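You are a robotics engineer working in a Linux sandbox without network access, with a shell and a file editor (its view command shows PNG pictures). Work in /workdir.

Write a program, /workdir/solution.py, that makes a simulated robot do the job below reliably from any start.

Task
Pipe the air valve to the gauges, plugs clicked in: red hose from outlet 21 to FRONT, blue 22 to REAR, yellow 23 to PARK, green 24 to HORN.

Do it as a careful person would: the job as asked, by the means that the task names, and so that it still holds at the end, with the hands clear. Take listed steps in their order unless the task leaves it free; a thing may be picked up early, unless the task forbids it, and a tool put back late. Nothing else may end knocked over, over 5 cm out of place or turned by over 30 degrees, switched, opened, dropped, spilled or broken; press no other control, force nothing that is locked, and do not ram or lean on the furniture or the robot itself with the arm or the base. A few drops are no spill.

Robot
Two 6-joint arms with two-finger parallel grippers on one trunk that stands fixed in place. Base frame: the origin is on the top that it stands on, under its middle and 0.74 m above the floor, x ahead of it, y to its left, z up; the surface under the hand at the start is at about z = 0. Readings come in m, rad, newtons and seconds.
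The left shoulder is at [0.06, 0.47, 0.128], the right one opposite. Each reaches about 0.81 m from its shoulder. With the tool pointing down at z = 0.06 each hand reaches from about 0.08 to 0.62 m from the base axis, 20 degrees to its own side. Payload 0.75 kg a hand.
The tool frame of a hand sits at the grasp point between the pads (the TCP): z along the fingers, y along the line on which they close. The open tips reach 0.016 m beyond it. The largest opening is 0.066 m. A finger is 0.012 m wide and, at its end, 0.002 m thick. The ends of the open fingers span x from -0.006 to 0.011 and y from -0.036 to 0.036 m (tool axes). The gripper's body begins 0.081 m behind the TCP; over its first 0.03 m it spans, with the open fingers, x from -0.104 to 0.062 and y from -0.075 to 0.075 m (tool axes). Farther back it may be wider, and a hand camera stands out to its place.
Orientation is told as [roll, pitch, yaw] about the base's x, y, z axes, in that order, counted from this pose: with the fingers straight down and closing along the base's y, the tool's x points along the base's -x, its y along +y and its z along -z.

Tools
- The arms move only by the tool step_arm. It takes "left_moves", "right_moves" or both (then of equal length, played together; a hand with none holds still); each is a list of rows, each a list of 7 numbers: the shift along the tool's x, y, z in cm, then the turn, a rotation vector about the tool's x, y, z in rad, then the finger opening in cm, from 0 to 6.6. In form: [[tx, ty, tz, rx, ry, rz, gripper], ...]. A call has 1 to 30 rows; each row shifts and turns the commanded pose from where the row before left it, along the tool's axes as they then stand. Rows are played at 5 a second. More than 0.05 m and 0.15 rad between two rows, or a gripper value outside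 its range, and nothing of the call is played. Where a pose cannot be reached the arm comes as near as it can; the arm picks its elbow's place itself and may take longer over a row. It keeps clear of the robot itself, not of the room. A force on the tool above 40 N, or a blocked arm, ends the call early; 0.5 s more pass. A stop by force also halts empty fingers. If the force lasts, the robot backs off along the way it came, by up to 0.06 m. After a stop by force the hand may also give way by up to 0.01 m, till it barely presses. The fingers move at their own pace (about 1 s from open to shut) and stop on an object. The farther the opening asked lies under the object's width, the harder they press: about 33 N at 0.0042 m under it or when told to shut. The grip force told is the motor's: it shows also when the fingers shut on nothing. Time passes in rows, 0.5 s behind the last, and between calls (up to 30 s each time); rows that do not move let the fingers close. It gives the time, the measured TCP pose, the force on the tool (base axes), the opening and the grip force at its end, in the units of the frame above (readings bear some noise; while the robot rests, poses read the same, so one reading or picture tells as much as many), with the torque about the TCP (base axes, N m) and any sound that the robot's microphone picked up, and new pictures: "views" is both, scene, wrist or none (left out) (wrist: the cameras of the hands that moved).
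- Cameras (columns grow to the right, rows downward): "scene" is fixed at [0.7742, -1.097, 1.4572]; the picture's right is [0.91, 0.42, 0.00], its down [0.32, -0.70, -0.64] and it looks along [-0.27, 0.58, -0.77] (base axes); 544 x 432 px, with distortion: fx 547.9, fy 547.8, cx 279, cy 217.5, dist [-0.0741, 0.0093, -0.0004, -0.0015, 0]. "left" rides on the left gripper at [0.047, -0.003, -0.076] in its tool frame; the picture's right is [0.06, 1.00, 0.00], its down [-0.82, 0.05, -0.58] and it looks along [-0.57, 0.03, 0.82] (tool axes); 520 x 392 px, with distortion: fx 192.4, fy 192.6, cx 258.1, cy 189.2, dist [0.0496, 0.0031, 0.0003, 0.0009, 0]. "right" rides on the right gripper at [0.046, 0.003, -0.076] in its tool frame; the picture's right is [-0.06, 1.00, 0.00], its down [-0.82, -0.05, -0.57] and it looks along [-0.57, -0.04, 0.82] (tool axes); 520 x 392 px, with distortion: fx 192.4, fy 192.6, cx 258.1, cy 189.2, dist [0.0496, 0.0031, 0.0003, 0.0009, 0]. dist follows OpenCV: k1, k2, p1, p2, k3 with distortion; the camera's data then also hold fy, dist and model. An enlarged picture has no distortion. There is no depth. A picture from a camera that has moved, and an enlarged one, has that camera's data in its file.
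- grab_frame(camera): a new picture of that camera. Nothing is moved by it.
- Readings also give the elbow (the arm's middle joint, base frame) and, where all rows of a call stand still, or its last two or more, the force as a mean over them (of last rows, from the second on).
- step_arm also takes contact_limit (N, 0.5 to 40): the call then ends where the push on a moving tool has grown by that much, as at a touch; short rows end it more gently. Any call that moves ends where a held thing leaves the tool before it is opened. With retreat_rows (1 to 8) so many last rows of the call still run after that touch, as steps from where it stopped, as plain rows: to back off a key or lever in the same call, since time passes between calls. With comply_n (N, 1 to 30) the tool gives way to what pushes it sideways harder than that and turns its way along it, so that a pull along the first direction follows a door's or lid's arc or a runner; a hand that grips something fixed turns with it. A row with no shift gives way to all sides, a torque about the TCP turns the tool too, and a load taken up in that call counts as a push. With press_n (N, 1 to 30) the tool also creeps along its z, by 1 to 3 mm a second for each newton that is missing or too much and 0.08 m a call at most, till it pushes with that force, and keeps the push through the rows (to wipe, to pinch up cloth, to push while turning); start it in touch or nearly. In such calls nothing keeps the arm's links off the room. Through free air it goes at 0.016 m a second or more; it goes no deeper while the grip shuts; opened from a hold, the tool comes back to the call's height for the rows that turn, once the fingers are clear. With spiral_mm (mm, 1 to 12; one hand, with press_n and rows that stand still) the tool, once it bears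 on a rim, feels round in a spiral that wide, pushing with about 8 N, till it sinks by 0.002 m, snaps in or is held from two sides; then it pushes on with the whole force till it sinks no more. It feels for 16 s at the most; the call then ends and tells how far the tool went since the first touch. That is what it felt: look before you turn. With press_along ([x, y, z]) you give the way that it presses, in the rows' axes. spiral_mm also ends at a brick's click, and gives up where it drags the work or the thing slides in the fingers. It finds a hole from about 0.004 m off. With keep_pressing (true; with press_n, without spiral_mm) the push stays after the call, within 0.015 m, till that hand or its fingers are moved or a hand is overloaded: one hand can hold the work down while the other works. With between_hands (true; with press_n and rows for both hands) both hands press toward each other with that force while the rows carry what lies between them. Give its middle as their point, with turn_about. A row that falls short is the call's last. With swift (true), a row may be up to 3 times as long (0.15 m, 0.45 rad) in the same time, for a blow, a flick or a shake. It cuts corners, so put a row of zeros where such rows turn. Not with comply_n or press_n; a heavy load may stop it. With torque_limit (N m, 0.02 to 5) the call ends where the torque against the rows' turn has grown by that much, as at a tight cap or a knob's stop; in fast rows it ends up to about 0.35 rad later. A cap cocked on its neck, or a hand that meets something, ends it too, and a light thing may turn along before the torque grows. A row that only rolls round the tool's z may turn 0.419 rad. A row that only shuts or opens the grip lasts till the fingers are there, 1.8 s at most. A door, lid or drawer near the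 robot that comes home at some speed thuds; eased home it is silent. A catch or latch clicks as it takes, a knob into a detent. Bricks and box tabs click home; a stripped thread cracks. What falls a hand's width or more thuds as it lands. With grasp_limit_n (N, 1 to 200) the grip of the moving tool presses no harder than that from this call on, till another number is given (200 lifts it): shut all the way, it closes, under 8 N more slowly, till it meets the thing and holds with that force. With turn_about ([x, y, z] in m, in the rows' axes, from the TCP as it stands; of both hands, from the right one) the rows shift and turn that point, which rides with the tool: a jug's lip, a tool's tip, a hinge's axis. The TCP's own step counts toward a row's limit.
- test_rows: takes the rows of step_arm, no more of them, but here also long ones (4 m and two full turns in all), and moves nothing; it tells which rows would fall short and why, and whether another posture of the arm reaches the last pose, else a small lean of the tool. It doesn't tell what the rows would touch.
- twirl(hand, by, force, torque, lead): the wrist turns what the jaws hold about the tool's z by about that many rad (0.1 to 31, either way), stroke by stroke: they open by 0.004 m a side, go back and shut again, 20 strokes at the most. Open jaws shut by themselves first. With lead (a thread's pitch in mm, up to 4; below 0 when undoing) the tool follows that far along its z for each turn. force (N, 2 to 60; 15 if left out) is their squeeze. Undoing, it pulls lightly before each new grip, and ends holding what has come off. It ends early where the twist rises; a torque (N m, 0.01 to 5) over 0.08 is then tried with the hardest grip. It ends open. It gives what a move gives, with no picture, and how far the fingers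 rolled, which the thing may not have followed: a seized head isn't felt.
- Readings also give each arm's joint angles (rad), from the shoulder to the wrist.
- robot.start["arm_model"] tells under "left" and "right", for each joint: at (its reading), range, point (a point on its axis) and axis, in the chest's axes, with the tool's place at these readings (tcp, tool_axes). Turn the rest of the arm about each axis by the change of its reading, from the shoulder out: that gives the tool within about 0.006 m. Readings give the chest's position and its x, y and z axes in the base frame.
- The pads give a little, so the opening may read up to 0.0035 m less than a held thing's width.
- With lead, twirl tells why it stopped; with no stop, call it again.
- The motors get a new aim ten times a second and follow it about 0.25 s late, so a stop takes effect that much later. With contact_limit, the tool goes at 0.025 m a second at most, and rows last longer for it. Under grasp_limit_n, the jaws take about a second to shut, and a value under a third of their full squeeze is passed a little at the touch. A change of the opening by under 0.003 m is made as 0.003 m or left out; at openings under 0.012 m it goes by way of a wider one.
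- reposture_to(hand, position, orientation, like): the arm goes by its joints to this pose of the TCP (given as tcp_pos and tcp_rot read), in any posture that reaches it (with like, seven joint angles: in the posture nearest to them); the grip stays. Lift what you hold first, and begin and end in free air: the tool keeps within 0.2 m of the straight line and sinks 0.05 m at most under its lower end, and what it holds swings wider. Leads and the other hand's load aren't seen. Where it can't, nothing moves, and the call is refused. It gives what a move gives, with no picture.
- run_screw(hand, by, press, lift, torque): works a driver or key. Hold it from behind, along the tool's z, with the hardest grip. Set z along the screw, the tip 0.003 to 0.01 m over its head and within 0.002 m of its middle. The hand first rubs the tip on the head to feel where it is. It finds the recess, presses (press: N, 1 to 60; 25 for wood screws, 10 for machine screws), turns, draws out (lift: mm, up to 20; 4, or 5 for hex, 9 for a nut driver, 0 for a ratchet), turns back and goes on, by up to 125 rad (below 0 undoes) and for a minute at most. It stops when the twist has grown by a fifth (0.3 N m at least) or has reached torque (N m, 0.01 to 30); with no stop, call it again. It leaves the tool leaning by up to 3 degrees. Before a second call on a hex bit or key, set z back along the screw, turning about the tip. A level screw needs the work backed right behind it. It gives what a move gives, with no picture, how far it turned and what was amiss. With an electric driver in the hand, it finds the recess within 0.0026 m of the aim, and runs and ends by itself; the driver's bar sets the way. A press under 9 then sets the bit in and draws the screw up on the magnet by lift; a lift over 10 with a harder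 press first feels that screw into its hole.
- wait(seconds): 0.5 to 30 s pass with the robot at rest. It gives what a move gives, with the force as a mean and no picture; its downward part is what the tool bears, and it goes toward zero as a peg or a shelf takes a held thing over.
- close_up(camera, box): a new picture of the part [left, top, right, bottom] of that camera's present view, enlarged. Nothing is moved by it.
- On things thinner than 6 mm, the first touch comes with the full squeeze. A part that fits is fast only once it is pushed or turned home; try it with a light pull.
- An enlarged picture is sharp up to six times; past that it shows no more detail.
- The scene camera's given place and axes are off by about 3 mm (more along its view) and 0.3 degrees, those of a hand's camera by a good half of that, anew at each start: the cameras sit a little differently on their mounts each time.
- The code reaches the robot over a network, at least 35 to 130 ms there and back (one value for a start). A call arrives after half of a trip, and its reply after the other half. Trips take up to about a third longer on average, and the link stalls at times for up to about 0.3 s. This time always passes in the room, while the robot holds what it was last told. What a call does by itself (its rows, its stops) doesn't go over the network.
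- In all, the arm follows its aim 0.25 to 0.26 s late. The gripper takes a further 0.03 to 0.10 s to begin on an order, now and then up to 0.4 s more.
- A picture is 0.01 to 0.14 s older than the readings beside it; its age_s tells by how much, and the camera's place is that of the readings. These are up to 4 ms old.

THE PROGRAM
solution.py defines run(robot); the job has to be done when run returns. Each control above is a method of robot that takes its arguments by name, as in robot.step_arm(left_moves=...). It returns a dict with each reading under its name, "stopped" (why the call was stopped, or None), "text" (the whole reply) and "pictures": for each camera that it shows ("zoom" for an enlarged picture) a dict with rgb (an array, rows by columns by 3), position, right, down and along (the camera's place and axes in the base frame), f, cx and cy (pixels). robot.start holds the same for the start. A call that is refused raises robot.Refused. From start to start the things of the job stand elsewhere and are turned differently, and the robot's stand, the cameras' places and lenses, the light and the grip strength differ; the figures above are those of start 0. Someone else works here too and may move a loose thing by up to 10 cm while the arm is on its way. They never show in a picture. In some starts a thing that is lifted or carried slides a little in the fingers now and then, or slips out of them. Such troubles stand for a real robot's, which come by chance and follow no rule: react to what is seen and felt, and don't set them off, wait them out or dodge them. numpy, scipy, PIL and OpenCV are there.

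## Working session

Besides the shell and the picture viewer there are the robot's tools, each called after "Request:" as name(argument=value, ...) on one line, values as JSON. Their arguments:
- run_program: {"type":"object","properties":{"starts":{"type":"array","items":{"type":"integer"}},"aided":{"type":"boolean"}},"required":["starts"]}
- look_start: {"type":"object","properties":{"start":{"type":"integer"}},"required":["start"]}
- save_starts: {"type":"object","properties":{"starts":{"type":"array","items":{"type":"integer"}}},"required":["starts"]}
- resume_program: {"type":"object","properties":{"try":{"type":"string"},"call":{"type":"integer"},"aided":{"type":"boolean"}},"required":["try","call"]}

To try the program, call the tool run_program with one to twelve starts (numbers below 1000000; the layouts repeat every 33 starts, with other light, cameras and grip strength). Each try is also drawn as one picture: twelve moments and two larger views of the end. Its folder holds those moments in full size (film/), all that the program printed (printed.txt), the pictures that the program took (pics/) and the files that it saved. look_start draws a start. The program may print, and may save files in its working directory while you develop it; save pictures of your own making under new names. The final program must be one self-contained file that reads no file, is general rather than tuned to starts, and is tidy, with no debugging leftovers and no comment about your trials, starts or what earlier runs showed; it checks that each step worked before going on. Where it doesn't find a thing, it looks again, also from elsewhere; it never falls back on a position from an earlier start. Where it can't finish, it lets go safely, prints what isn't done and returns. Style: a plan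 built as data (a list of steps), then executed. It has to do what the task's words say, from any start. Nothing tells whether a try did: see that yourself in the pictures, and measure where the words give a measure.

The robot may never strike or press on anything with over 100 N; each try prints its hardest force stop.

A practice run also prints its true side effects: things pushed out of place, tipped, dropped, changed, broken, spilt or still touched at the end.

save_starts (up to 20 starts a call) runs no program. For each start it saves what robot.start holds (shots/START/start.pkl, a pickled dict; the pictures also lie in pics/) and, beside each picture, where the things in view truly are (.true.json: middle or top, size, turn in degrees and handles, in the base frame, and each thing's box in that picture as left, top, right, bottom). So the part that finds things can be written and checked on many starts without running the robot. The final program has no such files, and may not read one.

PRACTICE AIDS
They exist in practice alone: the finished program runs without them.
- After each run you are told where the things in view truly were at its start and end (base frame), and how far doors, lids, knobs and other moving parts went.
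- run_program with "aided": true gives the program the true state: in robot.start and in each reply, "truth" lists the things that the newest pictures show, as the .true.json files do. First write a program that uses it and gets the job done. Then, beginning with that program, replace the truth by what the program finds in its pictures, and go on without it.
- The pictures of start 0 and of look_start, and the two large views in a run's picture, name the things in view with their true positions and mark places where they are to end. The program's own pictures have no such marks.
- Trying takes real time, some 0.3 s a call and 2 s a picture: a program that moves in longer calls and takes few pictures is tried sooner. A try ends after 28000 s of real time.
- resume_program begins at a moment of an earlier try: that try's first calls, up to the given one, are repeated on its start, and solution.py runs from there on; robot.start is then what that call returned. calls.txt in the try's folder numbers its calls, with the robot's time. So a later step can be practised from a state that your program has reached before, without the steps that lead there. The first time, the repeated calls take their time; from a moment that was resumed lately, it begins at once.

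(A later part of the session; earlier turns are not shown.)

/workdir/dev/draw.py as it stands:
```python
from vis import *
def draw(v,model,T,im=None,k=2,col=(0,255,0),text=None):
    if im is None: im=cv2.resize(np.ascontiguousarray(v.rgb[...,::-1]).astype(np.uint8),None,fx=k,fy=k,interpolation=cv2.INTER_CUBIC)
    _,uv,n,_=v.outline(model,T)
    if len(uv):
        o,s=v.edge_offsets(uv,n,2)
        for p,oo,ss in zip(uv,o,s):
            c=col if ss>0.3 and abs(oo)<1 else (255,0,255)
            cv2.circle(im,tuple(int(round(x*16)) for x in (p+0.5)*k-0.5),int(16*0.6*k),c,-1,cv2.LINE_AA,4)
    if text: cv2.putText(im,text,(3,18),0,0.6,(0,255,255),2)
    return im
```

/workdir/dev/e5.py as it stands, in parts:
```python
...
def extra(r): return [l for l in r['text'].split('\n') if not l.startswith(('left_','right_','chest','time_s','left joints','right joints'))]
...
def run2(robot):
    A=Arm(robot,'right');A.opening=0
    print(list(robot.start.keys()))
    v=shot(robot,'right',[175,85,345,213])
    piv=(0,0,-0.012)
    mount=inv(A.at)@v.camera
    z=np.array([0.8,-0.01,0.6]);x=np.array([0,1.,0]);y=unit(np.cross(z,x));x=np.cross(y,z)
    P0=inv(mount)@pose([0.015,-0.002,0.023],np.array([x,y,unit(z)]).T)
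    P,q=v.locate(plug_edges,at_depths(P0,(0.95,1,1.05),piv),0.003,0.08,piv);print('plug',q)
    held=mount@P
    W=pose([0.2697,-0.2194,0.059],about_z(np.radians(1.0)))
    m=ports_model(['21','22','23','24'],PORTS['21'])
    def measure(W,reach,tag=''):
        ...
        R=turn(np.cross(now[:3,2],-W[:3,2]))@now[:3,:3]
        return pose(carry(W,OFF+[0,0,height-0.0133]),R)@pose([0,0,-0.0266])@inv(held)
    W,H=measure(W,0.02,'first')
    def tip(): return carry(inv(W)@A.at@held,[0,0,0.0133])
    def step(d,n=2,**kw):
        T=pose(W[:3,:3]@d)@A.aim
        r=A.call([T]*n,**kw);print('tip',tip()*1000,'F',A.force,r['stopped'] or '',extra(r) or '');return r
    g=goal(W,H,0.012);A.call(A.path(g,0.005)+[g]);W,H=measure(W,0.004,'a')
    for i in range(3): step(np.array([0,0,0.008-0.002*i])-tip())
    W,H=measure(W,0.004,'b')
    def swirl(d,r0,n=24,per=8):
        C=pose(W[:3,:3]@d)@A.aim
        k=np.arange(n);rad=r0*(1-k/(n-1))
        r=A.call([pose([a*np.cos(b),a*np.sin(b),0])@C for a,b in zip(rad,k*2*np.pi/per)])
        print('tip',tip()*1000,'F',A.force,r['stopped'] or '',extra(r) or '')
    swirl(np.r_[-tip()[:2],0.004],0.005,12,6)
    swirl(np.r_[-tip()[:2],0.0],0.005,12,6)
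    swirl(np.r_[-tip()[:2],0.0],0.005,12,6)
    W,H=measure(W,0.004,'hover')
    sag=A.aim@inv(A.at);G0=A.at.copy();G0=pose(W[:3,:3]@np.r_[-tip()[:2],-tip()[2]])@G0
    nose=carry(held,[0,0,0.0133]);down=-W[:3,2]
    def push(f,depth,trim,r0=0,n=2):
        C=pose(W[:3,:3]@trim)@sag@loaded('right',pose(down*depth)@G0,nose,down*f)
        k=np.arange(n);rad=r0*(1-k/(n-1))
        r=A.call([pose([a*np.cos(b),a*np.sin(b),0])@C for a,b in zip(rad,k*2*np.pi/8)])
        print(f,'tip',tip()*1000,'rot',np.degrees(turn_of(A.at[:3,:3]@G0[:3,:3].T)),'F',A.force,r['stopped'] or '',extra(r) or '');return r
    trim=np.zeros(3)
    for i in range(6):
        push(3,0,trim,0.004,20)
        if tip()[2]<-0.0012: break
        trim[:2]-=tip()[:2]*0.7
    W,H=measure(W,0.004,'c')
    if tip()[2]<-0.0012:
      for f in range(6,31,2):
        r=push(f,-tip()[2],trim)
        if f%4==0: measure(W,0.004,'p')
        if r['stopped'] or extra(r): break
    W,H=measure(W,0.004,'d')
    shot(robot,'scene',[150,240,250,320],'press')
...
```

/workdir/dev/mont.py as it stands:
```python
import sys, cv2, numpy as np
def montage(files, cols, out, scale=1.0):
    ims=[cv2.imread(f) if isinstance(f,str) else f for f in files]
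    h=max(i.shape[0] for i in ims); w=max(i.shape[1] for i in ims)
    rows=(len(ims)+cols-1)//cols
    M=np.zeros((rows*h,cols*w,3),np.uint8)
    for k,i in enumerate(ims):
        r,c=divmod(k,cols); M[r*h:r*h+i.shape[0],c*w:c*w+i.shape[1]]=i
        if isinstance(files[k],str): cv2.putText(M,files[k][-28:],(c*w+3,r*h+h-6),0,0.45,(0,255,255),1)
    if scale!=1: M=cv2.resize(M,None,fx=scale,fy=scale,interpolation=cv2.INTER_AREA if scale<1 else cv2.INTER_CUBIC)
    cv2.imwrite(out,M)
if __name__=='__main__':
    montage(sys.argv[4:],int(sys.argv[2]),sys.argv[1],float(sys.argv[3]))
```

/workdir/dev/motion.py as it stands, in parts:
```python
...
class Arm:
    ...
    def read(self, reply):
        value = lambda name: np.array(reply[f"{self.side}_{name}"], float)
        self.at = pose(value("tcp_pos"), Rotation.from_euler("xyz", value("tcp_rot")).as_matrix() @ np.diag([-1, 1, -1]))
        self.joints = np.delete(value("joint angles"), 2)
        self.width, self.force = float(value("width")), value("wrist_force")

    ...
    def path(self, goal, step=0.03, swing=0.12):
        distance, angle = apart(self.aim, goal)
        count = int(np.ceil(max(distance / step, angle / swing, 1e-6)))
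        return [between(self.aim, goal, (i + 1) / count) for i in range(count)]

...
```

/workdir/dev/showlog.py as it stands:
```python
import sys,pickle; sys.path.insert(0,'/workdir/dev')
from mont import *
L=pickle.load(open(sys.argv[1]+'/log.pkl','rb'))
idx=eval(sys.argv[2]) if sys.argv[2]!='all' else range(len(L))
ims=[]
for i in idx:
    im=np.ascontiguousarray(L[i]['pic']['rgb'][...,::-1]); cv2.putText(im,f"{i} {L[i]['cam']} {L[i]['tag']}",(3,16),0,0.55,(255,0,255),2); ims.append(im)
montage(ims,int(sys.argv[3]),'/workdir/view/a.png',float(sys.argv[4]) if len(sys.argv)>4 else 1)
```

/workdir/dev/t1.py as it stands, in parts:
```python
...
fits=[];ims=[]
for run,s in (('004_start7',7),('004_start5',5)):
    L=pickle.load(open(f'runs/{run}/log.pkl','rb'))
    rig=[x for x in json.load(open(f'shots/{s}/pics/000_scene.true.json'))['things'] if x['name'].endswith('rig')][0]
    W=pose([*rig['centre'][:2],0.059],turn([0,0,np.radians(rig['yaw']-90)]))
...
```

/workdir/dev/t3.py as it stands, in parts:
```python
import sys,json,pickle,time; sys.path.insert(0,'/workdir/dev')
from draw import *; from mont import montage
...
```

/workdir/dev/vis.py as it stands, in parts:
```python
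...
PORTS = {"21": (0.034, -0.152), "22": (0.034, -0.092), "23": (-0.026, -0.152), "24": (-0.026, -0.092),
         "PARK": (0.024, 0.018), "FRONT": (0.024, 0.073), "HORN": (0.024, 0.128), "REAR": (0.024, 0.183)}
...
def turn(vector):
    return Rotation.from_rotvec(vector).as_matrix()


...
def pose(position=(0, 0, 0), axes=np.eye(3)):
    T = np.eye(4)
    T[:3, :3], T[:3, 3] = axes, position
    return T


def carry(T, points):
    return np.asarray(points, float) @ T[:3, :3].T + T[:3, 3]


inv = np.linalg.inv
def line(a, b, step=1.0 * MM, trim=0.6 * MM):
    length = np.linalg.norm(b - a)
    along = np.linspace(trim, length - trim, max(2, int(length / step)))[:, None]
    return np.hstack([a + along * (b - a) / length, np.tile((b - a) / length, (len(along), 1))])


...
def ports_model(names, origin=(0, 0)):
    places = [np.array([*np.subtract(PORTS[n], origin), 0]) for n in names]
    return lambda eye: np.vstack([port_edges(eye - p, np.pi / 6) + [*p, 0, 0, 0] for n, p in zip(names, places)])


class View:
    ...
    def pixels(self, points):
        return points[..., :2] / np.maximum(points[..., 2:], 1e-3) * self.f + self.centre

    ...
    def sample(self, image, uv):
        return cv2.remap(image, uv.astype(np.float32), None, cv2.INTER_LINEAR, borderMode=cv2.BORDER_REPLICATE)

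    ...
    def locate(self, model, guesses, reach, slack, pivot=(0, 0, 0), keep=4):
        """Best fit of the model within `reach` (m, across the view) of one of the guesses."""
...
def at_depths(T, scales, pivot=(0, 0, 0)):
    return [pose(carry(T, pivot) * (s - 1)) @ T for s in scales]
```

```bash
cd /workdir; python dev/showlog.py runs/016_start8 "range(2,10)" 4 0.85
```

```text
(no output)
```

View /workdir/view/a.png

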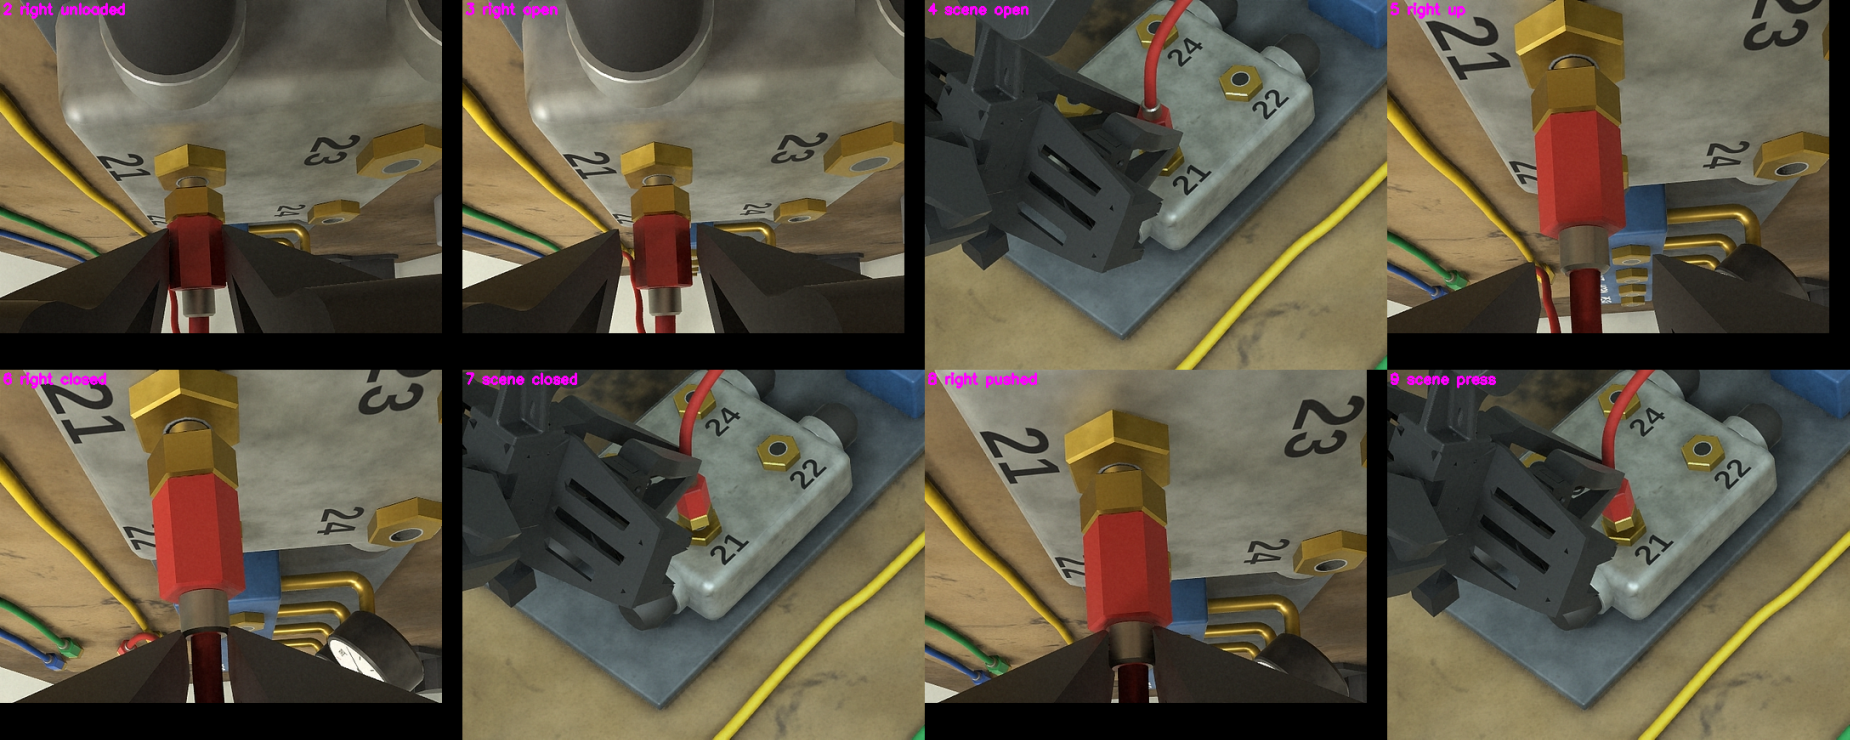

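```bash
cd /workdir; python - <<'EOF'
s=open('dev/e5.py').read()
a=s.index("    if tip()[2]<-0.0012:\n      for f")
s=s[:a]+'''    if tip()[2]<-0.0008:
      for f in (8,12,15,17,19,21,23,25,27,29,31,33):
        r=push(f,-tip()[2],trim,0.004,12)
        measure(W,0.004,'p')
        if r['stopped'] or extra(r): break
'''
s=s.replace("if tip()[2]<-0.0012: break","if tip()[2]<-0.0008: break").replace("    print(list(robot.start.keys()))\n","")
s=s.replace("    W,H=measure(W,0.004,'b')\n","").replace("    for i in range(3): step(np.array([0,0,0.008-0.002*i])-tip())\n","").replace("swirl(np.r_[-tip()[:2],0.004],0.005,12,6)","swirl(np.r_[-tip()[:2],0.005-tip()[2]],0.005,12,6)")
open('dev/e8.py','w').write(s)
EOF
cat dev/vis.py dev/motion.py dev/e8.py > solution.py
```

```text
(no output)
```

Request:
resume_program(try="006_start8", call=23)

```text
start 8: the program ran to its end; ended at 68 s after 26 calls; force stops 0; side effects: air red hose a is still touched; picture: runs/017_start8/film.png
truly, at the start (base frame, m): red air hose middle [0.378, -0.034, 0.016]; red hose plug middle [0.383, -0.287, 0.019], turned -88.0 degrees; red hose plug middle [0.375, 0.22, 0.019], turned -87.0 degrees; blue air hose middle [0.458, -0.033, 0.016]; blue hose plug middle [0.463, -0.286, 0.019], turned -88.0 degrees; blue hose plug middle [0.455, 0.221, 0.019], turned -88.0 degrees; yellow air hose middle [0.339, -0.098, 0.016]; yellow hose plug middle [0.344, -0.352, 0.019], turned -88.0 degrees; yellow hose plug middle [0.336, 0.155, 0.019], turned -88.0 degrees; green air hose middle [0.419, -0.097, 0.016]; green hose plug middle [0.424, -0.351, 0.019], turned -88.0 degrees; green hose plug middle [0.416, 0.156, 0.019], turned -88.0 degrees; air valve test rig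 middle [0.233, -0.068, 0.058], turned 91.0 degrees; air valve job board middle [0.321, -0.067, 0.006], turned 91.0 degrees
truly, at the end (base frame, m): red air hose middle [0.305, -0.042, 0.09]; red hose plug middle [0.267, -0.218, 0.071], turned 89.0 degrees; red hose plug middle [0.39, 0.172, 0.019], turned -122.0 degrees; blue air hose middle [0.458, -0.033, 0.016]; blue hose plug middle [0.463, -0.286, 0.019], turned -88.0 degrees; blue hose plug middle [0.455, 0.221, 0.019], turned -87.0 degrees; yellow air hose middle [0.336, -0.098, 0.016]; yellow hose plug middle [0.323, -0.351, 0.019], turned -95.0 degrees; yellow hose plug middle [0.336, 0.156, 0.019], turned -90.0 degrees; green air hose middle [0.419, -0.097, 0.016]; green hose plug middle [0.424, -0.351, 0.019], turned -89.0 degrees; green hose plug middle [0.416, 0.156, 0.019], turned -87.0 degrees; air valve test rig middle [0.233, -0.068, 0.058], turned 91.0 degrees; air valve job board middle [0.321, -0.067, 0.006], turned 91.0 degrees
plug 0.8342584054974626
first q 0.77 0.84 tip [ 2.22 -4.78 26.17] axis [-2.35 -2.11] slip [-0.04  0.05 -0.2 ] F [ 3.  -0.2 -0.5] z 0.1224
a q 0.72 0.87 tip [ 1.34  0.2  14.36] axis [0.49 0.06] slip [-0.02 -0.03  0.04] F [ 0.6 -0.7  0.4] z 0.1103
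tip [-3.07  0.58  2.  ] F [-0.3 -0.1  0.1]  
tip [ 0.54 -0.59  2.55] F [0.8 0.5 0.1]  
tip [-0.44  0.01  2.5 ] F [ 0.3 -0.3 -0.5]  
hover q 0.62 0.82 tip [ 0.33 -0.09  2.67] axis [0.03 0.19] slip [ 0.02  0.04 -0.05] F [ 0.3 -0.3 -0.5] z 0.0982
3 tip [-0.2  -0.74 -2.3 ] rot [-0.29  0.12  0.01] F [ 2.7  0.7 -0.8]  
c q 0.68 0.85 tip [ 0.02 -0.46 -2.11] axis [-0.06  0.37] slip [0.04 0.02 0.24] F [ 2.7  0.7 -0.8] z 0.0933
8 tip [-0.03 -1.09 -3.83] rot [-0.35  0.12 -0.22] F [0.9 1.4 3.9]  
p q 0.64 0.82 tip [-0.03 -0.57 -4.1 ] axis [-0.18  0.07] slip [0.05 0.03 0.2 ] F [0.9 1.4 3.9] z 0.0915
12 tip [-0.41 -1.42 -6.44] rot [-0.47  0.18 -0.13] F [3.  3.6 5.3]  
p q 0.61 0.81 tip [-0.   -0.36 -6.8 ] axis [-0.15  0.73] slip [0.03 0.04 0.49] F [3.  3.6 5.3] z 0.0889
15 tip [-0.37 -1.3  -7.54] rot [-0.47  0.18 -0.01] F [ 1.3  1.1 12.5]  
p q 0.61 0.81 tip [-0.01 -0.31 -7.63] axis [-0.18  1.21] slip [0.05 0.11 0.67] F [ 1.3  1.1 12.5] z 0.0878
17 tip [-0.4  -1.19 -8.28] rot [-0.17 -0.08 -0.09] F [ 0.4  1.4 12.9]  
p q 0.62 0.77 tip [ 0.02 -0.35 -8.11] axis [-0.35  0.68] slip [0.15 0.22 0.4 ] F [ 0.4  1.4 12.9] z 0.087
19 tip [-0.32 -0.68 -8.78] rot [-0.17 -0.08  0.02] F [ 0.9  1.9 16.6]  
p q 0.61 0.8 tip [ 0.04 -0.49 -8.5 ] axis [-0.48 -0.65] slip [ 0.2   0.47 -0.16] F [ 0.9  1.9 16.6] z 0.0865
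21 tip [-0.37 -0.78 -8.89] rot [-0.33 -0.33  0.1 ] F [ 1.2  1.9 18.2]  
p q 0.6 0.78 tip [ 0.05 -0.55 -8.74] axis [ 0.02 -1.26] slip [ 0.14  0.42 -0.03] F [ 1.2  1.9 18.2] z 0.0864
23 tip [-0.26 -0.38 -9.69] rot [-0.18  0.09 -0.03] F [ 2.4  3.6 21. ]  
p q 0.61 0.79 tip [-0.01 -0.46 -9.1 ] axis [-0.42 -0.74] slip [ 0.17  0.54 -0.04] F [ 2.4  3.6 21. ] z 0.0856
25 tip [ -0.82  -1.59 -12.47] rot [-0.69  0.1  -0.05] F [ 2.1  4.9 16.4]  ['heard: snap']
p q 0.55 0.75 tip [  0.1  -0.3 -11.8] axis [0.21 0.9 ] slip [0.03 0.84 0.73] F [ 2.1  4.9 16.4] z 0.0829
```

```bash
cd /workdir
cat > dev/t4.py <<'EOF'
import sys,json,pickle,time; sys.path.insert(0,'/workdir/dev')
from draw import *; from mont import montage
ims=[]
for run,s,ks in (('004_start7',7,(20,22,6)),('004_start5',5,(20,))):
    L=pickle.load(open(f'runs/{run}/log.pkl','rb'))
    rig=[x for x in json.load(open(f'shots/{s}/pics/000_scene.true.json'))['things'] if x['name'].endswith('rig')][0]
    W=pose([*rig['centre'][:2],0.059],turn([0,0,np.radians(rig['yaw']-90)]))
    for k in ks:
        v=View(L[k]['pic']);T=inv(v.camera)@W
        names=list(PORTS)[:4] if k<17 else list(PORTS)[4:]
        o=np.mean([PORTS[n] for n in names],0);m=ports_model(names,o);T=T@pose([*o,0])
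        G=[g@pose(axes=turn([0,0,a])) for g in at_depths(T,(0.96,1,1.04)) for a in np.radians([-4,-2,0,2,4])]
        T2,q=v.locate(m,G,0.025,0.06);T2=T2@pose([*-o,0])
        xs=np.arange(-0.08,0.08,0.0003);ys=np.arange(o[1]-0.135,o[1]+0.135,0.0003)
        X,Y=np.meshgrid(xs,ys,indexing='ij')
        im=v.sample(v.rgb,v.pixels(carry(T2,np.dstack([X,Y,X*0-0.006]))))[...,::-1].astype(np.uint8).copy()
        for x in np.arange(-0.08,0.08,0.01):
            r=int((x+0.08)/0.0003);cv2.line(im,(0,r),(12,r),(0,255,0));cv2.putText(im,f'{x*1000:.0f}',(14,r+4),0,0.4,(0,255,0))
        for y in np.arange(np.ceil(ys[0]*100)/100,ys[-1],0.01):
            c=int((y-ys[0])/0.0003);cv2.line(im,(c,500),(c,533),(0,255,0));cv2.putText(im,f'{y*1000:.0f}',(c-10,495),0,0.35,(0,255,0))
        if k>17:
            P=lambda x,y:(int((y-ys[0])/0.0003),int((x+0.08)/0.0003))
            cv2.rectangle(im,P(0.008,-0.0095),P(0.064,0.2105),(255,0,255),1)
        ims.append(im)
montage(ims,2,'view/a.png')
EOF
python dev/t4.py
```

```text
(no output)
```

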